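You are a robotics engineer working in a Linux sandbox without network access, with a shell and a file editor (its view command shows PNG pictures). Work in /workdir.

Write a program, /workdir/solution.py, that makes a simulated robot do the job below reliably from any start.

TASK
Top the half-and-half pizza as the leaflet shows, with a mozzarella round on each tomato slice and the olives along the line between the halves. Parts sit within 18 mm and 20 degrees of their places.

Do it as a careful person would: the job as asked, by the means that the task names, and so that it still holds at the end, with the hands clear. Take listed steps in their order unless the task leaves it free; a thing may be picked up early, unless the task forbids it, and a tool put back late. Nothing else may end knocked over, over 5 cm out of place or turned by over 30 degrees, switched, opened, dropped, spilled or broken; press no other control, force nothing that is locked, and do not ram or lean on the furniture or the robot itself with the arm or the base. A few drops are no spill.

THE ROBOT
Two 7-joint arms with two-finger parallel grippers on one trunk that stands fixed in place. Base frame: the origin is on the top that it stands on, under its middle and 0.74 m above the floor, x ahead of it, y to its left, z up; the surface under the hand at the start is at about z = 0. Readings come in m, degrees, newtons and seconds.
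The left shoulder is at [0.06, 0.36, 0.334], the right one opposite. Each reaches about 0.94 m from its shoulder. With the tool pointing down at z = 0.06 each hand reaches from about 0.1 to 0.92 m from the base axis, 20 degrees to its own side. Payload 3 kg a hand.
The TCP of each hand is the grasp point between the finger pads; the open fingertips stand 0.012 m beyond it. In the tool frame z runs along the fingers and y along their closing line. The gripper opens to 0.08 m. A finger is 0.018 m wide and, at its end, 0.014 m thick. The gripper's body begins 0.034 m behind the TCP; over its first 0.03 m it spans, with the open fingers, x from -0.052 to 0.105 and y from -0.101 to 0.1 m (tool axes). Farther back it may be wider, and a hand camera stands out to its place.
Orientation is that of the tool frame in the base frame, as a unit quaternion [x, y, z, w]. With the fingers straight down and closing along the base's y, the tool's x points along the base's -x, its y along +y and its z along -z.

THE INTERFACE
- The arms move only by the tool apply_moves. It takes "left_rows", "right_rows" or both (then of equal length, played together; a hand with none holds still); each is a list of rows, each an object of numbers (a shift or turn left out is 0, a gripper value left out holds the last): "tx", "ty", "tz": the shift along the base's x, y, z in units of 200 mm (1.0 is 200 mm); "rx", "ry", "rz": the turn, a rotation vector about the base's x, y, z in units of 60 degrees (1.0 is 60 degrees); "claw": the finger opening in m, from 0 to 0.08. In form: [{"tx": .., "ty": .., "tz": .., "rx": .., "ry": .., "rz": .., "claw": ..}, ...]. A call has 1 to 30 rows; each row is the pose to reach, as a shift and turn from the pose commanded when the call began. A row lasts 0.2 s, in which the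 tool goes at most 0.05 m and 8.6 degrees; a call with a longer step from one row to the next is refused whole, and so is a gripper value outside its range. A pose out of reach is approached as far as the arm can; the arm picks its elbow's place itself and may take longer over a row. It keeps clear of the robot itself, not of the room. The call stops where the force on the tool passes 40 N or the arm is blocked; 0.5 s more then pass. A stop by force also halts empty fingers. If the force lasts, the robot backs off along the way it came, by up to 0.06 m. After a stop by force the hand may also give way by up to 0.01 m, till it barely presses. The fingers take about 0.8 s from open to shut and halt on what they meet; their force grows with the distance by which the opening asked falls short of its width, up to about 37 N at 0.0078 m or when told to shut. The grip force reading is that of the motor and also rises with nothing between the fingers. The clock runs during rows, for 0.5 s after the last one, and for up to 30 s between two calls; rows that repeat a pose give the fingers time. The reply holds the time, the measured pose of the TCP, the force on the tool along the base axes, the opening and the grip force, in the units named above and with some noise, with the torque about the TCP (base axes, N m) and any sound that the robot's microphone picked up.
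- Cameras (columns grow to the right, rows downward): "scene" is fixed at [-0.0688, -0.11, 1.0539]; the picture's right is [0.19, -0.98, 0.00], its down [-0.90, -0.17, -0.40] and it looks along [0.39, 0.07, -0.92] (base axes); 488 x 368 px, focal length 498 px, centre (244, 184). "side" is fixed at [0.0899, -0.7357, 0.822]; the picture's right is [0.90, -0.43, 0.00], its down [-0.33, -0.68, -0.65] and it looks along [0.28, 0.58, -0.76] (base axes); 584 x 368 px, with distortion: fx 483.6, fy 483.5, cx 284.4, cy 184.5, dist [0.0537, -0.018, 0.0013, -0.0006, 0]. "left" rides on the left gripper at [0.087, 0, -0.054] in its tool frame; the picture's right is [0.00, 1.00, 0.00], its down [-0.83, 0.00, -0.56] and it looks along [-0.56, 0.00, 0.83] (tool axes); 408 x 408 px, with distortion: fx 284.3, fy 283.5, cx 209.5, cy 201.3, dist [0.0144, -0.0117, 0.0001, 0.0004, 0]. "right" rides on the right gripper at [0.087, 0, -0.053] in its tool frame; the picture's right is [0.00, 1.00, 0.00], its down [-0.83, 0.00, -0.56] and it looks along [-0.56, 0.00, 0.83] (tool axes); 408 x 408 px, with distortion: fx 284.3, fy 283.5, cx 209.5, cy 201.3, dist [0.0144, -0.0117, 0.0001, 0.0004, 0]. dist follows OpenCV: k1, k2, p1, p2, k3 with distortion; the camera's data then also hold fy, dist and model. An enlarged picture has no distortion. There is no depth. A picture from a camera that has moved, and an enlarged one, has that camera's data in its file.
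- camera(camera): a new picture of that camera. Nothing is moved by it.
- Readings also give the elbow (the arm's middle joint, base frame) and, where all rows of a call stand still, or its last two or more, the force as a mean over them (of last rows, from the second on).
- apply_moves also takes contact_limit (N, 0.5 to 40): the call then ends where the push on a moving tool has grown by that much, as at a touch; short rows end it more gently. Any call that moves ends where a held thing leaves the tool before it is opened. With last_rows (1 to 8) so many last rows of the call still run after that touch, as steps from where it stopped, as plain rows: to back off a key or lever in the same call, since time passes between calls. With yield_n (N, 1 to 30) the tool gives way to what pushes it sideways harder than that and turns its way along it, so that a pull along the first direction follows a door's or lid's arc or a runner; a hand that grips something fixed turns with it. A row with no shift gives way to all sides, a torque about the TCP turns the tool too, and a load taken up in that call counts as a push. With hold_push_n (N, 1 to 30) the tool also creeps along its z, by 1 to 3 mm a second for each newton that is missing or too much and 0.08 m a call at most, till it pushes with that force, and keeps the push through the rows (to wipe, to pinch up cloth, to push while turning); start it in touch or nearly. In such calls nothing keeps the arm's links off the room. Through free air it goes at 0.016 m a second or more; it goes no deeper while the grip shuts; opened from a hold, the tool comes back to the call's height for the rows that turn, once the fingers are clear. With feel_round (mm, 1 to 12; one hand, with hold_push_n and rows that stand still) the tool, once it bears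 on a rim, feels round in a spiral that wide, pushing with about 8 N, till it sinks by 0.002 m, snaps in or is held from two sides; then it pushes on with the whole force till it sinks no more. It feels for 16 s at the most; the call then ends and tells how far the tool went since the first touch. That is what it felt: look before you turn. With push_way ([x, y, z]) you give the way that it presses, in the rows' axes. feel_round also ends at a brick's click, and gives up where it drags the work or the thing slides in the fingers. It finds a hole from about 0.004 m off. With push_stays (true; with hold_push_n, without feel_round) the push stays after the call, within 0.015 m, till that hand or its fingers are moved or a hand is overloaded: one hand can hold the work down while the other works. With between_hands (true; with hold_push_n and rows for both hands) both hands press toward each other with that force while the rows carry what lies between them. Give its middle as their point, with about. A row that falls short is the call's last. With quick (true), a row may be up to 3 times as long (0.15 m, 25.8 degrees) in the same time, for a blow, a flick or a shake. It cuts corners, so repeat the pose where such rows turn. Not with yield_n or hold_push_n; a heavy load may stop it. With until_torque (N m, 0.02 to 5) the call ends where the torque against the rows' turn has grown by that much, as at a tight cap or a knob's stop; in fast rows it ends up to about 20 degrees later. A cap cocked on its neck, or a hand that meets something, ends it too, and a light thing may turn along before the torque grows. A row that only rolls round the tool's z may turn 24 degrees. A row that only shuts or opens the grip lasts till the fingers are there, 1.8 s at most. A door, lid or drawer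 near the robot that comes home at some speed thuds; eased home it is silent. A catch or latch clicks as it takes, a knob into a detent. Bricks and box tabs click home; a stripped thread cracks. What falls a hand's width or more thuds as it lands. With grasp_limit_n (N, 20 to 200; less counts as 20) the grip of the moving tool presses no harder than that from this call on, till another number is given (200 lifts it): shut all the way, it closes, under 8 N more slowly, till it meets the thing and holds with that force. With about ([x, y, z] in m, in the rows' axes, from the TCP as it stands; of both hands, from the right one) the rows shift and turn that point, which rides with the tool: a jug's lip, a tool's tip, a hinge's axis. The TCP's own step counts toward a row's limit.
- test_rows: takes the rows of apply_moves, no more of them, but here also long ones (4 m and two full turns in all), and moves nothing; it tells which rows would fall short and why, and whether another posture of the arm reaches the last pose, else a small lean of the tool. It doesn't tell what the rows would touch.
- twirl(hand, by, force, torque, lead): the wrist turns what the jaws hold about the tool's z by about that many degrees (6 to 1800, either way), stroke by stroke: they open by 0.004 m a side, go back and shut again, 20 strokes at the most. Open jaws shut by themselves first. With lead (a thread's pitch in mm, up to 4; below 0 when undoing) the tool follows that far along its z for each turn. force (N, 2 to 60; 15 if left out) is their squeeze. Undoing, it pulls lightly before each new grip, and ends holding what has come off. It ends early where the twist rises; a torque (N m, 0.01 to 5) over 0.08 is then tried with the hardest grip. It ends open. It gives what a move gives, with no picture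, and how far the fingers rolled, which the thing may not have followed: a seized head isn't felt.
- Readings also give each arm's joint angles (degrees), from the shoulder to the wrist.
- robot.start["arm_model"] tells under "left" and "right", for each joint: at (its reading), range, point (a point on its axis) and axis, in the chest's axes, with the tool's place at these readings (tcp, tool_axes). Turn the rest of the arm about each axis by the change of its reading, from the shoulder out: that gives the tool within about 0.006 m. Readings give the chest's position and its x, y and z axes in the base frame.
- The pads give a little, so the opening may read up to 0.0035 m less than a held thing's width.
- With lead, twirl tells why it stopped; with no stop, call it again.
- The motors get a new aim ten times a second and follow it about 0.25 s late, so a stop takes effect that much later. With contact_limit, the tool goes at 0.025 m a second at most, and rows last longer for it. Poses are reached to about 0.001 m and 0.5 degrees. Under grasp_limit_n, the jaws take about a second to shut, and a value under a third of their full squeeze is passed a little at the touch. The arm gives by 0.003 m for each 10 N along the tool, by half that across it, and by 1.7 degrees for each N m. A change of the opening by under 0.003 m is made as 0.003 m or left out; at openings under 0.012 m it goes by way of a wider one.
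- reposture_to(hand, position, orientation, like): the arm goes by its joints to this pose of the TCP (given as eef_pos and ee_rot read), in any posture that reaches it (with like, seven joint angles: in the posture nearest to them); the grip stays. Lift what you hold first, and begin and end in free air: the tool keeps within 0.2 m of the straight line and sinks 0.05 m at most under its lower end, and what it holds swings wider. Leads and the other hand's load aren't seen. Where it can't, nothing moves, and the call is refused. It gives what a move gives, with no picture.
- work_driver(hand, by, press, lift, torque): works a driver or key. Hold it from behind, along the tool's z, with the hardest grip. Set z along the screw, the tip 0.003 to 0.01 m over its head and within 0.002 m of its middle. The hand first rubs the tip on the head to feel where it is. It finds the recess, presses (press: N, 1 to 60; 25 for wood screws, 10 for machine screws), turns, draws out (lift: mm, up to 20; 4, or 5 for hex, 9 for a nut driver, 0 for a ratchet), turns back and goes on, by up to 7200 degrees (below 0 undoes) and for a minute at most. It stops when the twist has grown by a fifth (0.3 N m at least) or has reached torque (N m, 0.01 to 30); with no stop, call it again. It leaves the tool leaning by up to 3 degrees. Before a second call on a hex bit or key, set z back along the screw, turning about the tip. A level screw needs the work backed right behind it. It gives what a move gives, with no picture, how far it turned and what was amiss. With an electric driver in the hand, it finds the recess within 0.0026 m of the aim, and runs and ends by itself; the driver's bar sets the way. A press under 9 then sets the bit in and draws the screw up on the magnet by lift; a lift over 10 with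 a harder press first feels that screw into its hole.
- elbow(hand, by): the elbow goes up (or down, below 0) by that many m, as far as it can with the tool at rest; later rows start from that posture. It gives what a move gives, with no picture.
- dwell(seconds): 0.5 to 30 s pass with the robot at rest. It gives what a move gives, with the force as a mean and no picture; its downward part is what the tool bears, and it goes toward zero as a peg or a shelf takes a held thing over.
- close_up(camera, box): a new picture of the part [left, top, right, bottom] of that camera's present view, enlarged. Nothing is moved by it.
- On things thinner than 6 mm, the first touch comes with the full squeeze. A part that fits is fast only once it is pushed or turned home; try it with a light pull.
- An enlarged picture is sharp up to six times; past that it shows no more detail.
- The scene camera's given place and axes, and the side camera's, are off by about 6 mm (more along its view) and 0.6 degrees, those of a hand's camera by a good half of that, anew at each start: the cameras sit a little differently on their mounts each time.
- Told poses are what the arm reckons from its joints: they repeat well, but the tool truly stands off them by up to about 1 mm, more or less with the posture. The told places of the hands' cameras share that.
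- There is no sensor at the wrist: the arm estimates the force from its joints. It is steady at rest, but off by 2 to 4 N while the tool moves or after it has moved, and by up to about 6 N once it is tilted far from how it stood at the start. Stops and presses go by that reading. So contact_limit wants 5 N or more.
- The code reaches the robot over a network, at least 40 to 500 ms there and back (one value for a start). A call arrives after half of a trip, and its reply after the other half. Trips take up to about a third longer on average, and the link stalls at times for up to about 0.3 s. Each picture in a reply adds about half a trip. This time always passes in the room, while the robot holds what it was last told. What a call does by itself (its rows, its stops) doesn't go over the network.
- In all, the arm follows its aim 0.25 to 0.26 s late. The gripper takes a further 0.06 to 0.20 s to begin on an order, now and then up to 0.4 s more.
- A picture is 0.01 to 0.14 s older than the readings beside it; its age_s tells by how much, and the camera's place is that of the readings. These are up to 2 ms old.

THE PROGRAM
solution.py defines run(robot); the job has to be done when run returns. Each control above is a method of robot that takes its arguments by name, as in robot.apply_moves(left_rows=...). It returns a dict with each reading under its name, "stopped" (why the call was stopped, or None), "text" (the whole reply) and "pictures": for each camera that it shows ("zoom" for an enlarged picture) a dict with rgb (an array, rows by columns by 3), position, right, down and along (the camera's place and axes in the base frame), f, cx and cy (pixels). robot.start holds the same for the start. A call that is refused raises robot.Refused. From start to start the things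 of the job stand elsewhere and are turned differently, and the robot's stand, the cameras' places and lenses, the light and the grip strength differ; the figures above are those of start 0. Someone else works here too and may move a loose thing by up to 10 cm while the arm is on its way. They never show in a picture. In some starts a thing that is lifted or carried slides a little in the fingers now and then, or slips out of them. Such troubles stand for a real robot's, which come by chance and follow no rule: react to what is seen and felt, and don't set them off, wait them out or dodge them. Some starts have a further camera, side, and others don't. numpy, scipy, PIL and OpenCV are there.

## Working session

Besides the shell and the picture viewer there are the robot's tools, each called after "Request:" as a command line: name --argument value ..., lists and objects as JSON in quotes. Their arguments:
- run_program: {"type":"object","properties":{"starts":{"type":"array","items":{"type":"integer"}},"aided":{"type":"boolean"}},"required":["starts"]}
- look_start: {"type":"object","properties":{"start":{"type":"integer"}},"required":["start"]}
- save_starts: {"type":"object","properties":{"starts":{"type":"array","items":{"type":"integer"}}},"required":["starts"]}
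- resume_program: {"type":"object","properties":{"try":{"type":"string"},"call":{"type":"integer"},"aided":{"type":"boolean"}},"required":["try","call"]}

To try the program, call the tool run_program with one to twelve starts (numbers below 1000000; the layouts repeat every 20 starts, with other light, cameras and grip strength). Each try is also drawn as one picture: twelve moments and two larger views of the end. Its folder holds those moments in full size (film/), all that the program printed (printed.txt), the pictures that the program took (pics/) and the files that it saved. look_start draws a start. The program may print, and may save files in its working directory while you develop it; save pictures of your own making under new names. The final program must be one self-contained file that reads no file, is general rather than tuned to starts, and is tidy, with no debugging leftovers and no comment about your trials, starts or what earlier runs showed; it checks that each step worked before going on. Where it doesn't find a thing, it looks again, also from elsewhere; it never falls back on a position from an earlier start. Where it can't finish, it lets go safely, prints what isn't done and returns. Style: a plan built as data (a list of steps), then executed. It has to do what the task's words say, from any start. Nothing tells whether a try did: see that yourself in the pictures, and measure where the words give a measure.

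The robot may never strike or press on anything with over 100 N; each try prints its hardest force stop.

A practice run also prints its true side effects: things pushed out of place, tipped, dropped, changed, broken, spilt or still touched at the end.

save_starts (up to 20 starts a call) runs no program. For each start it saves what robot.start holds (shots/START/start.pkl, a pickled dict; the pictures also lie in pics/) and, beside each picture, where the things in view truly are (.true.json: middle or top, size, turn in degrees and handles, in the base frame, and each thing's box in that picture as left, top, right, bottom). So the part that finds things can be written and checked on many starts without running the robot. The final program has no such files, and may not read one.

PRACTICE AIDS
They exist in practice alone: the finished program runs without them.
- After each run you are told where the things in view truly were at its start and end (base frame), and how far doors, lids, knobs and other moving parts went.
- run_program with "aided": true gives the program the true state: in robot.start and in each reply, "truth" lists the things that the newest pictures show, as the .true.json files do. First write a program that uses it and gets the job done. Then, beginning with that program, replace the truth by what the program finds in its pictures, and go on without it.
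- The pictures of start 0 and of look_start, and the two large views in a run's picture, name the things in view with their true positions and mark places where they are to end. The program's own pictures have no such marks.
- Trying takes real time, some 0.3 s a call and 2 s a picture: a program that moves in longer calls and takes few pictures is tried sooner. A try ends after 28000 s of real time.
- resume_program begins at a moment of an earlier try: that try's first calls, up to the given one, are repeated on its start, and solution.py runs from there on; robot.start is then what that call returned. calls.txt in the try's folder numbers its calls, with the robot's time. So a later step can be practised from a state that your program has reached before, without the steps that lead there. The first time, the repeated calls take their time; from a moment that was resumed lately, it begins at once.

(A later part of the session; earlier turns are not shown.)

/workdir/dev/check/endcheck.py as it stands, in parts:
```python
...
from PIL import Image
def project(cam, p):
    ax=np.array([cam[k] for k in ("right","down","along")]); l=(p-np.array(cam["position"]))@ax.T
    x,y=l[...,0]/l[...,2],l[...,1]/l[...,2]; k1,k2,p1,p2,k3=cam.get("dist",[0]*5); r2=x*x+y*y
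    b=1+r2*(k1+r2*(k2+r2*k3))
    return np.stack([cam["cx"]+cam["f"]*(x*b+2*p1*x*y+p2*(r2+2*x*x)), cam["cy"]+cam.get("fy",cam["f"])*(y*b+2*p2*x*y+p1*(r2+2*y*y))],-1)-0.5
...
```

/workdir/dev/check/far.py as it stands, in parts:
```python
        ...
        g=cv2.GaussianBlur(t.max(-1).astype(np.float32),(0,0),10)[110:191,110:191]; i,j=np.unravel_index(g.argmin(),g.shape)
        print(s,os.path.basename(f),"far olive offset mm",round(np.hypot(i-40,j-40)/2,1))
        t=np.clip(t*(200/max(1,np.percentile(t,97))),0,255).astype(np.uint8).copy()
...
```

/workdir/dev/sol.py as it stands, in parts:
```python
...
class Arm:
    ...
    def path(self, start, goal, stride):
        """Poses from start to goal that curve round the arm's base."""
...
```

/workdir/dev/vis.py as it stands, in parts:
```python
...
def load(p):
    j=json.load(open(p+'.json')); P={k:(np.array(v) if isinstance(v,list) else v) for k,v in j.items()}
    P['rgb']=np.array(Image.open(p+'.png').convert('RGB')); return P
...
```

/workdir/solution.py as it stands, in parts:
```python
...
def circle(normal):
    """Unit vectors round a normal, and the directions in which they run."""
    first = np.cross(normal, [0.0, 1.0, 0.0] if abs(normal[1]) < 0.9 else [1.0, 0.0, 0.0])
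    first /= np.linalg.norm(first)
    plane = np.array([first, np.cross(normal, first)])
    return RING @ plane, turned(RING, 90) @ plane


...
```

View /workdir/dev/check/end_032.png

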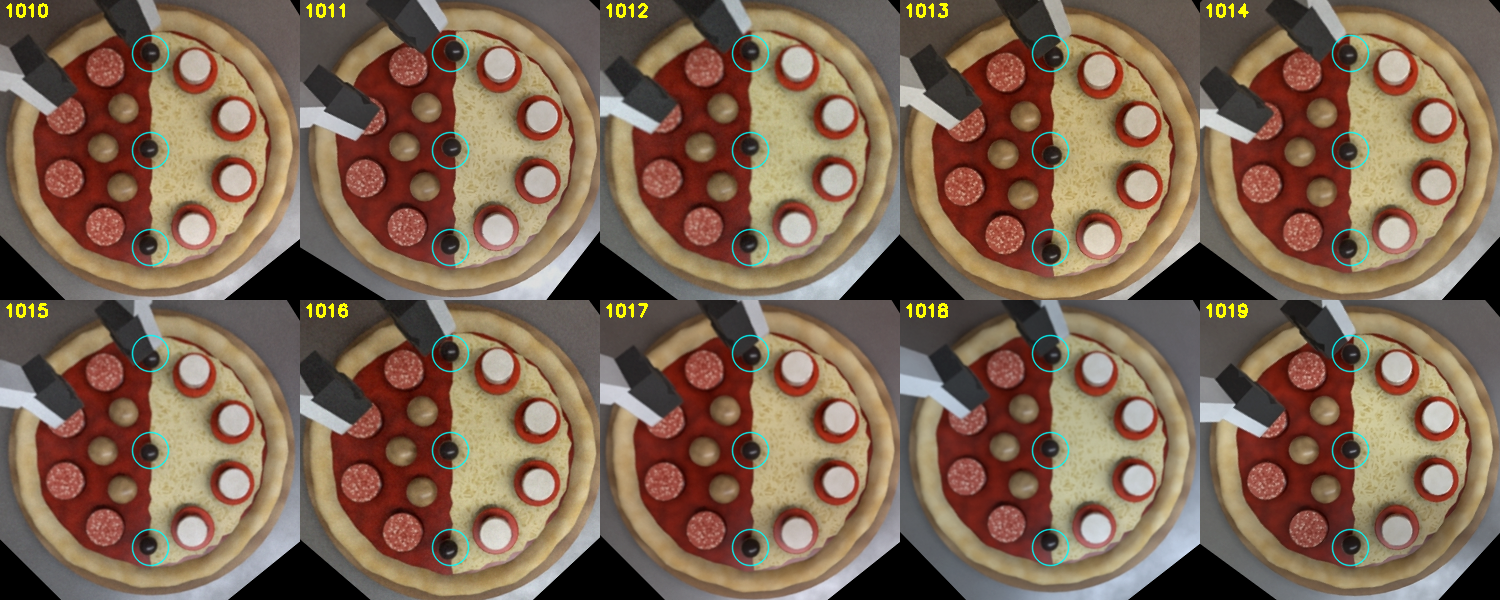

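View /workdir/runs/032_start1015/film.png

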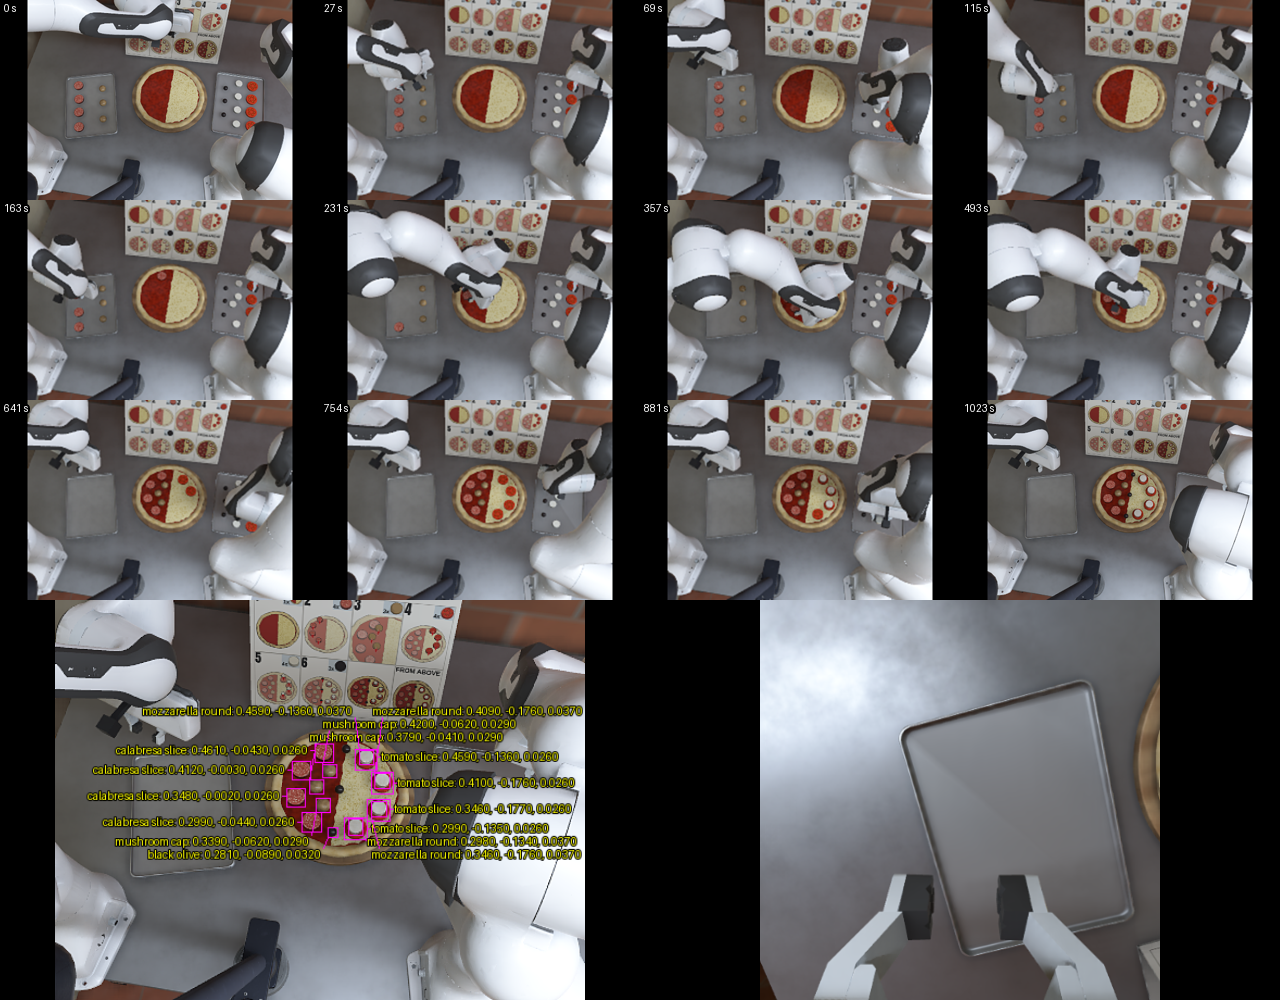

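```bash
cd /workdir; python3 - <<'EOF'
import glob, os, json, cv2, numpy as np
from PIL import Image, ImageDraw
rows={1015:["196_left","198_left","236_left","244_left"],1011:["201_left","204_left","213_left","223_left"]}
W=Image.new("RGB",(4*400,2*400))
for r,(s,names) in enumerate(rows.items()):
    for c,n in enumerate(names):
        im=Image.open(f"runs/032_start{s}/pics/{n}.png").convert("RGB").resize((400,400)); ImageDraw.Draw(im).text((4,4),f"{s} {n}",fill=(255,255,0)); W.paste(im,(400*c,400*r))
W.save("dev/check/mishaps.png")
src=open("dev/check/endcheck.py").read(); exec(src[src.index("def project"):src.index("run=sys")])
for f in sorted(glob.glob("runs/032_start1015/pics/*.png"),key=lambda f:int(os.path.basename(f).split("_")[0]))[-3:]:
    cam=json.load(open(f[:-4]+".json")); im=np.array(Image.open(f).convert("RGB"))
    st=np.arange(0.075,-0.075,-0.0005); X,Y=np.meshgrid(0.477+st,-0.09+st,indexing="ij")
    m=np.float32(project(cam,np.stack([X,Y,np.full_like(X,0.032)],-1)))
    t=cv2.remap(im,m,None,cv2.INTER_LINEAR,borderValue=(255,255,255))
    g=cv2.GaussianBlur(t.max(-1).astype(np.float32),(0,0),10)[110:191,110:191]; i,j=np.unravel_index(g.argmin(),g.shape)
    print(os.path.basename(f),"far olive offset mm",round(np.hypot(i-40,j-40)/2,1))
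EOF
awk '$1>=176 && $1<=222' runs/032_start1015/calls.txt | awk '{printf "%s:%s:%s ",$1,$2,$4}'; echo
python3 - <<'EOF'
import glob, os, json
for s in (1019,):
    for f in sorted(glob.glob(f"/workdir/runs/032_start{s}/pics/*.json"),key=lambda f:int(os.path.basename(f).split("_")[0]))[-28:]:
        print(" ",os.path.basename(f)[:-5],json.load(open(f))["position"][:2],end=";")
EOF
```

```text
747_right.png far olive offset mm 28.3
750_right.png far olive offset mm 20.1
756_left.png far olive offset mm 8.6
176:267.1:dwell 177:268.3:dwell 178:269.4:apply_moves 179:270.5:apply_moves 180:271.8:apply_moves 181:273.0:dwell 182:274.2:dwell 183:275.4:dwell 184:276.6:dwell 185:277.8:dwell 186:279.0:dwell 187:280.2:apply_moves 188:281.3:apply_moves 189:282.2:apply_moves 190:282.8:apply_moves 191:284.0:dwell 192:285.2:dwell 193:287.0:apply_moves 194:288.1:apply_moves 195:292.2:apply_moves 196:293.3:apply_moves 197:295.4:apply_moves 198:296.8:apply_moves 199:297.0:test_rows 200:298.9:apply_moves 201:300.6:apply_moves 202:301.7:apply_moves 203:301.9:camera 204:303.7:test_rows 205:303.9:test_rows 206:305.0:apply_moves 207:307.3:apply_moves 208:309.2:apply_moves 209:310.1:apply_moves 210:310.3:camera 211:314.1:apply_moves 212:314.3:camera 213:316.8:apply_moves 214:317.9:apply_moves 215:319.3:apply_moves 216:320.5:dwell 217:321.7:dwell 218:322.9:dwell 219:324.1:dwell 220:325.3:dwell 221:326.5:dwell 222:327.6:apply_moves 
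  532_right [0.2153, -0.2983];  550_right [0.3684, -0.1096];  556_right [0.1786, -0.292];  558_right [0.1784, -0.2924];  581_right [0.3263, -0.095];  588_left [0.3035, 0.3373];  593_left [0.3153, 0.2698];  598_left [0.3256, 0.4021];  604_left [0.3035, 0.3378];  608_left [0.3826, 0.3416];  611_left [0.3982, 0.276];  614_left [0.4059, 0.408];  617_left [0.3842, 0.3422];  625_right [0.2992, -0.3165];  631_right [0.2996, -0.3322];  633_right [0.3002, -0.3306];  669_right [0.2468, -0.1042];  674_right [0.2782, -0.2591];  676_right [0.2791, -0.258];  702_right [0.4216, -0.0579];  708_right [0.237, -0.2573];  710_right [0.2379, -0.2584];  727_right [0.3776, -0.0576];  734_right [0.2127, -0.2646];  736_right [0.2132, -0.2656];  765_right [0.2625, -0.0303];  769_right [0.3618, -0.0307];  775_left [0.3661, 0.1309];
```

View /workdir/dev/check/mishaps.png

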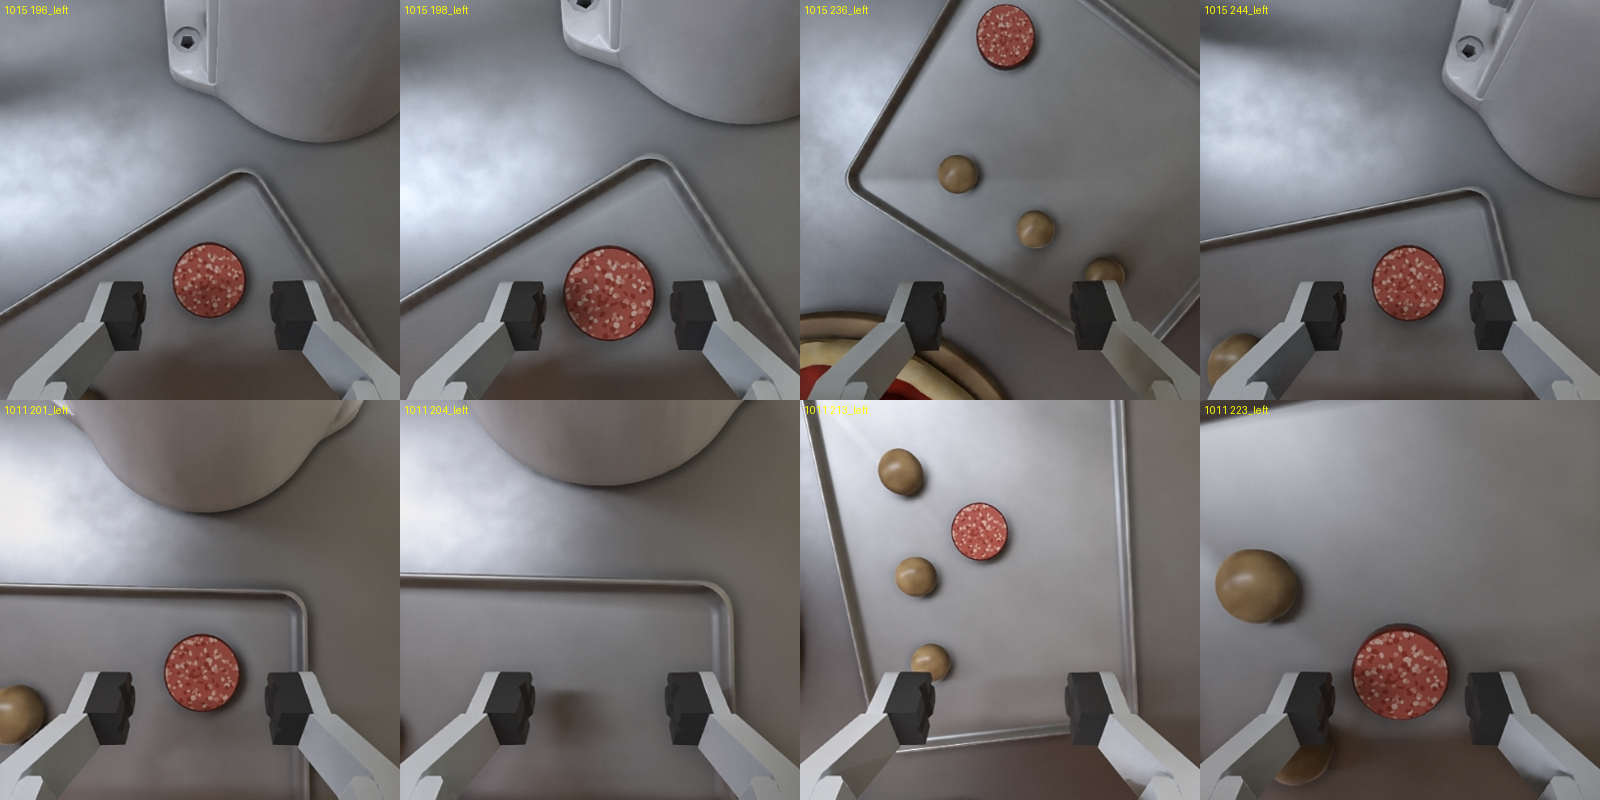

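View /workdir/runs/032_start1019/film.png

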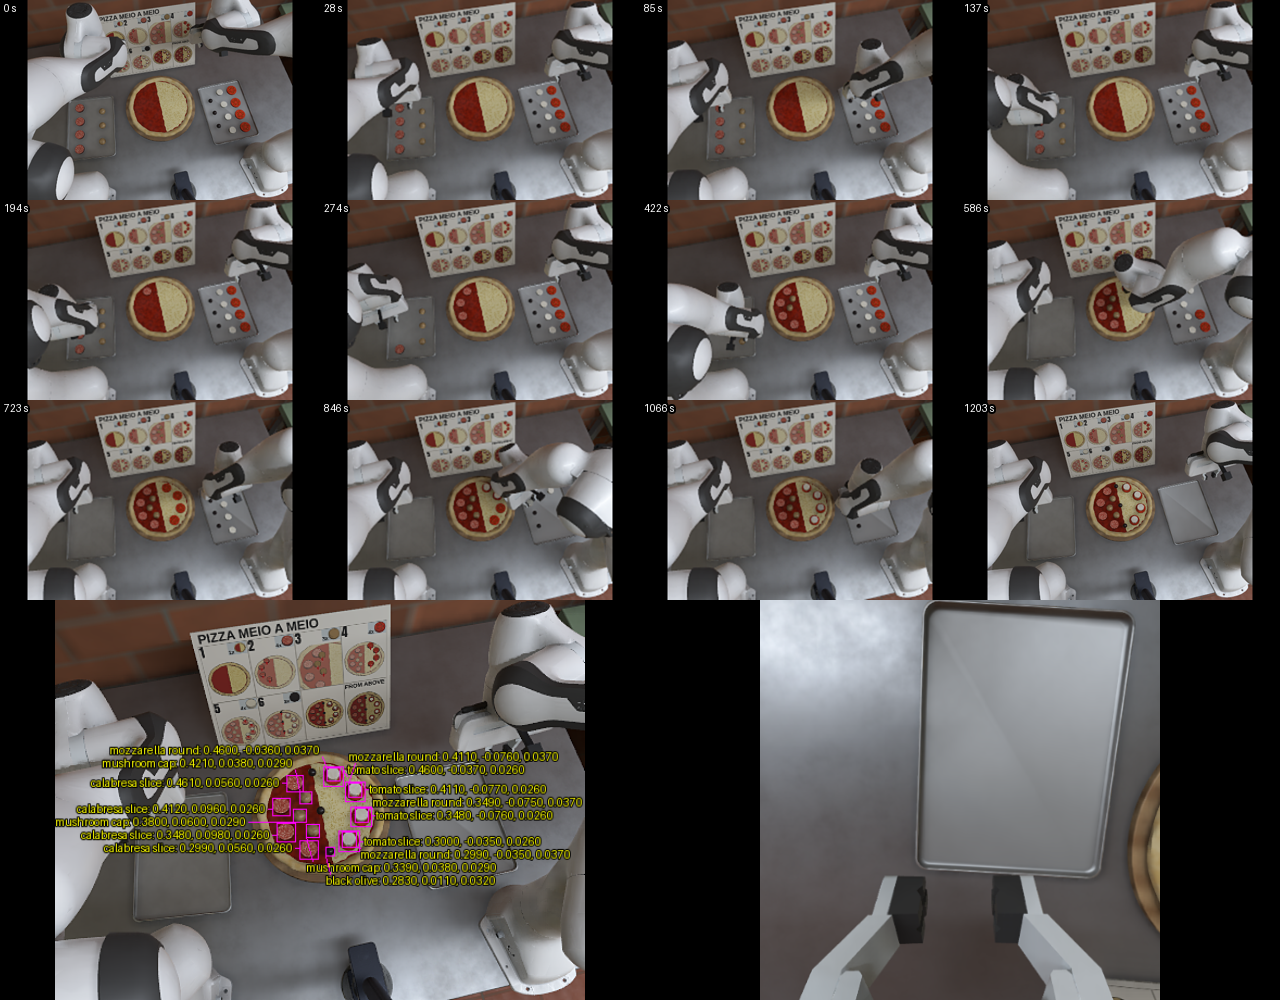

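```bash
cd /workdir; python3 - <<'EOF'
import glob, os, json
from PIL import Image, ImageDraw
fs=sorted(glob.glob("runs/032_start1019/pics/*_right.png"),key=lambda f:int(os.path.basename(f).split("_")[0]))
print([os.path.basename(f)[:-10] for f in fs])
pick=fs[2:7]+[f for f in fs if os.path.basename(f)[:3] in("625","631")]+[fs[7]]
W=Image.new("RGB",(4*400,2*400))
for k,f in enumerate(pick[:8]):
    im=Image.open(f).convert("RGB").resize((400,400)); ImageDraw.Draw(im).text((4,4),os.path.basename(f),fill=(255,255,0)); W.paste(im,(400*(k%4),400*(k//4)))
W.save("dev/check/m1019.png")
EOF
```

```text
['000', '044', '052', '058', '064', '070', '076', '326', '329', '355', '361', '364', '405', '411', '413', '439', '446', '448', '488', '496', '498', '524', '530', '532', '550', '556', '558', '581', '625', '631', '633', '669', '674', '676', '702', '708', '710', '727', '734', '736', '765', '769']
```

View /workdir/dev/check/m1019.png

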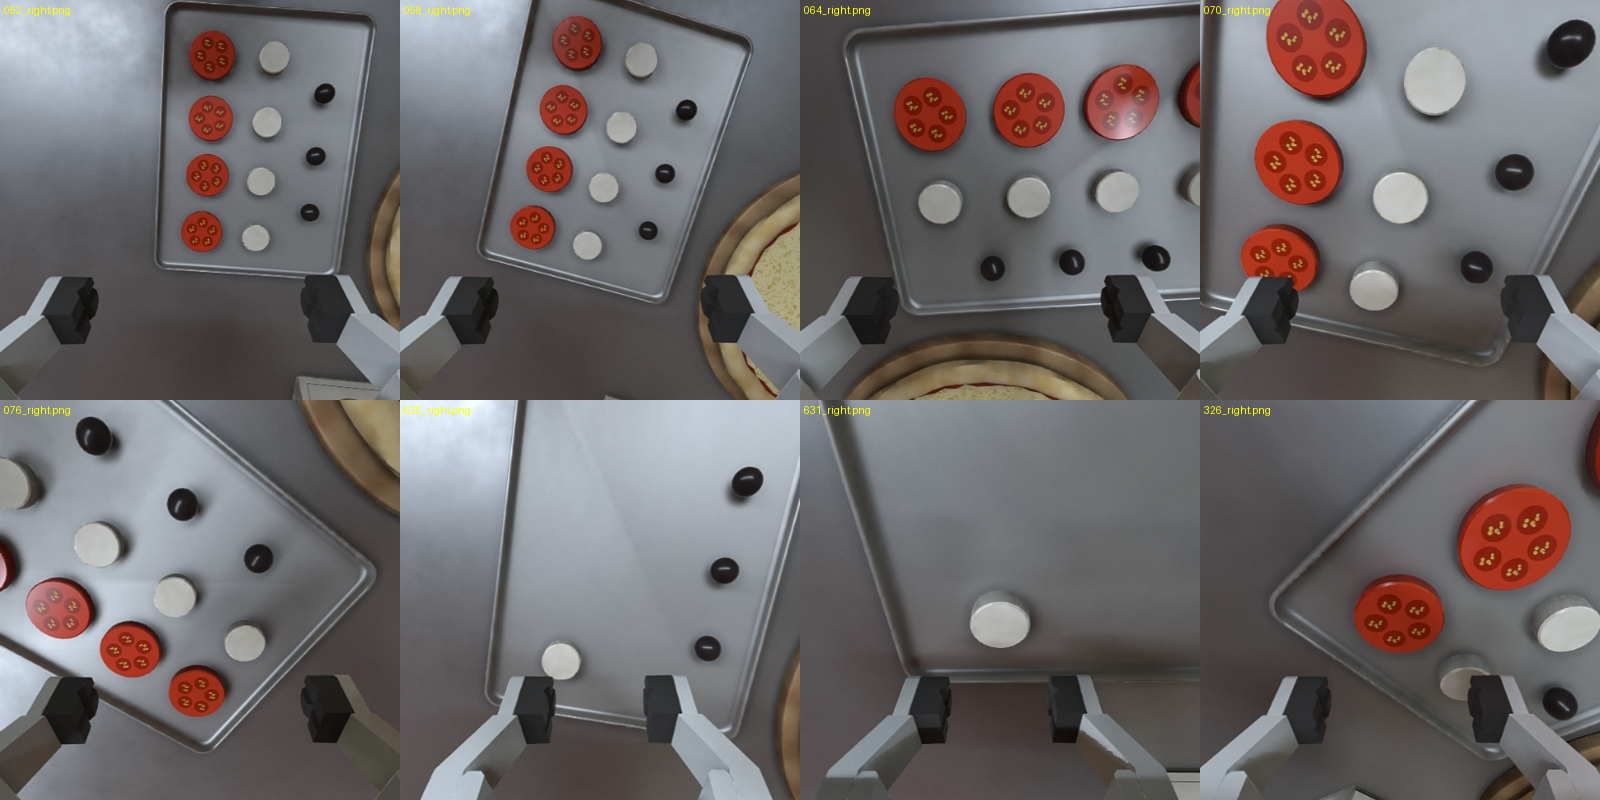

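```bash
cd /workdir; python3 - <<'EOF'
import glob, os, json, cv2, numpy as np
from PIL import Image
src=open("dev/check/endcheck.py").read(); exec(src[src.index("def project"):src.index("run=sys")])
tiles=[]
for n in "076 326 329 355 361 364 405 411 413 439 446 488 496 625".split():
    f=f"runs/032_start1019/pics/{n}_right.png"; cam=json.load(open(f[:-4]+".json")); im=np.array(Image.open(f).convert("RGB"))
    st=np.arange(0.11,-0.11,-0.001); X,Y=np.meshgrid(0.36+st,-0.30+st,indexing="ij")
    P=np.stack([X,Y,np.full_like(X,0.016)],-1); m=np.float32(project(cam,P))
    l=(P-np.array(cam["position"]))@np.array([cam[k] for k in("right","down","along")]).T
    m[(l[...,2]<=0)|(np.hypot(l[...,0],l[...,1])>1.3*l[...,2])]=-10
    t=cv2.remap(im,m,None,cv2.INTER_LINEAR).copy()
    cv2.circle(t,(int(110-(-0.278+0.30)*1000),int(110-(0.391-0.36)*1000)),17,(0,255,255),1,cv2.LINE_AA)
    cv2.putText(t,n,(4,16),0,0.5,(255,255,0),2); tiles.append(t)
Image.fromarray(np.vstack([np.hstack(tiles[:7]),np.hstack(tiles[7:])])).save("dev/check/m1019b.png")
EOF
cmp solution.py runs/032_start1019/solution.py && echo same file
```

```text
same file
```

View /workdir/dev/check/m1019b.png

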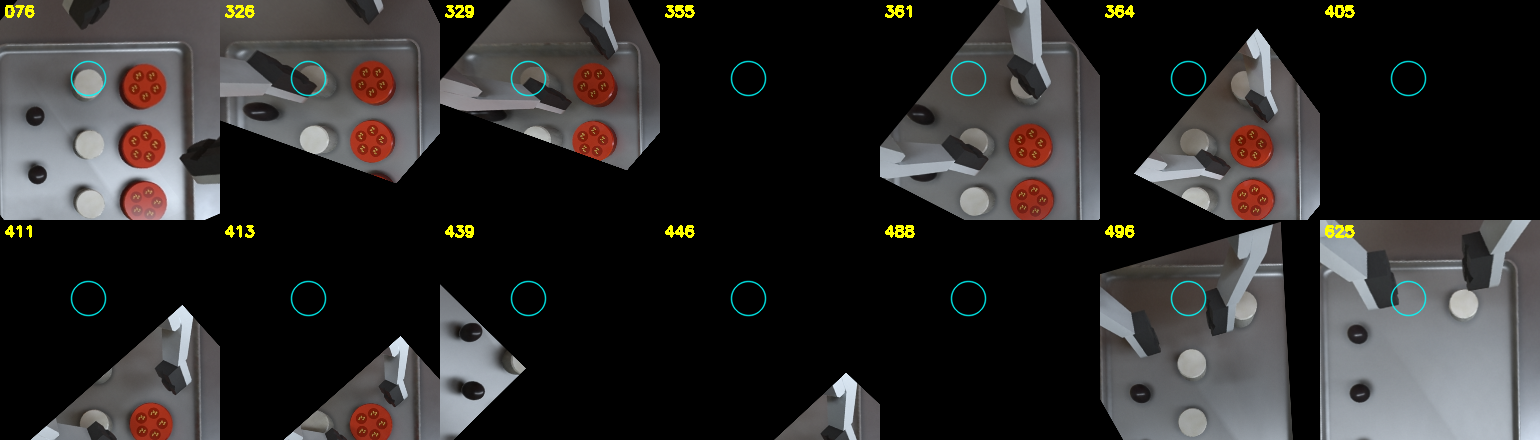

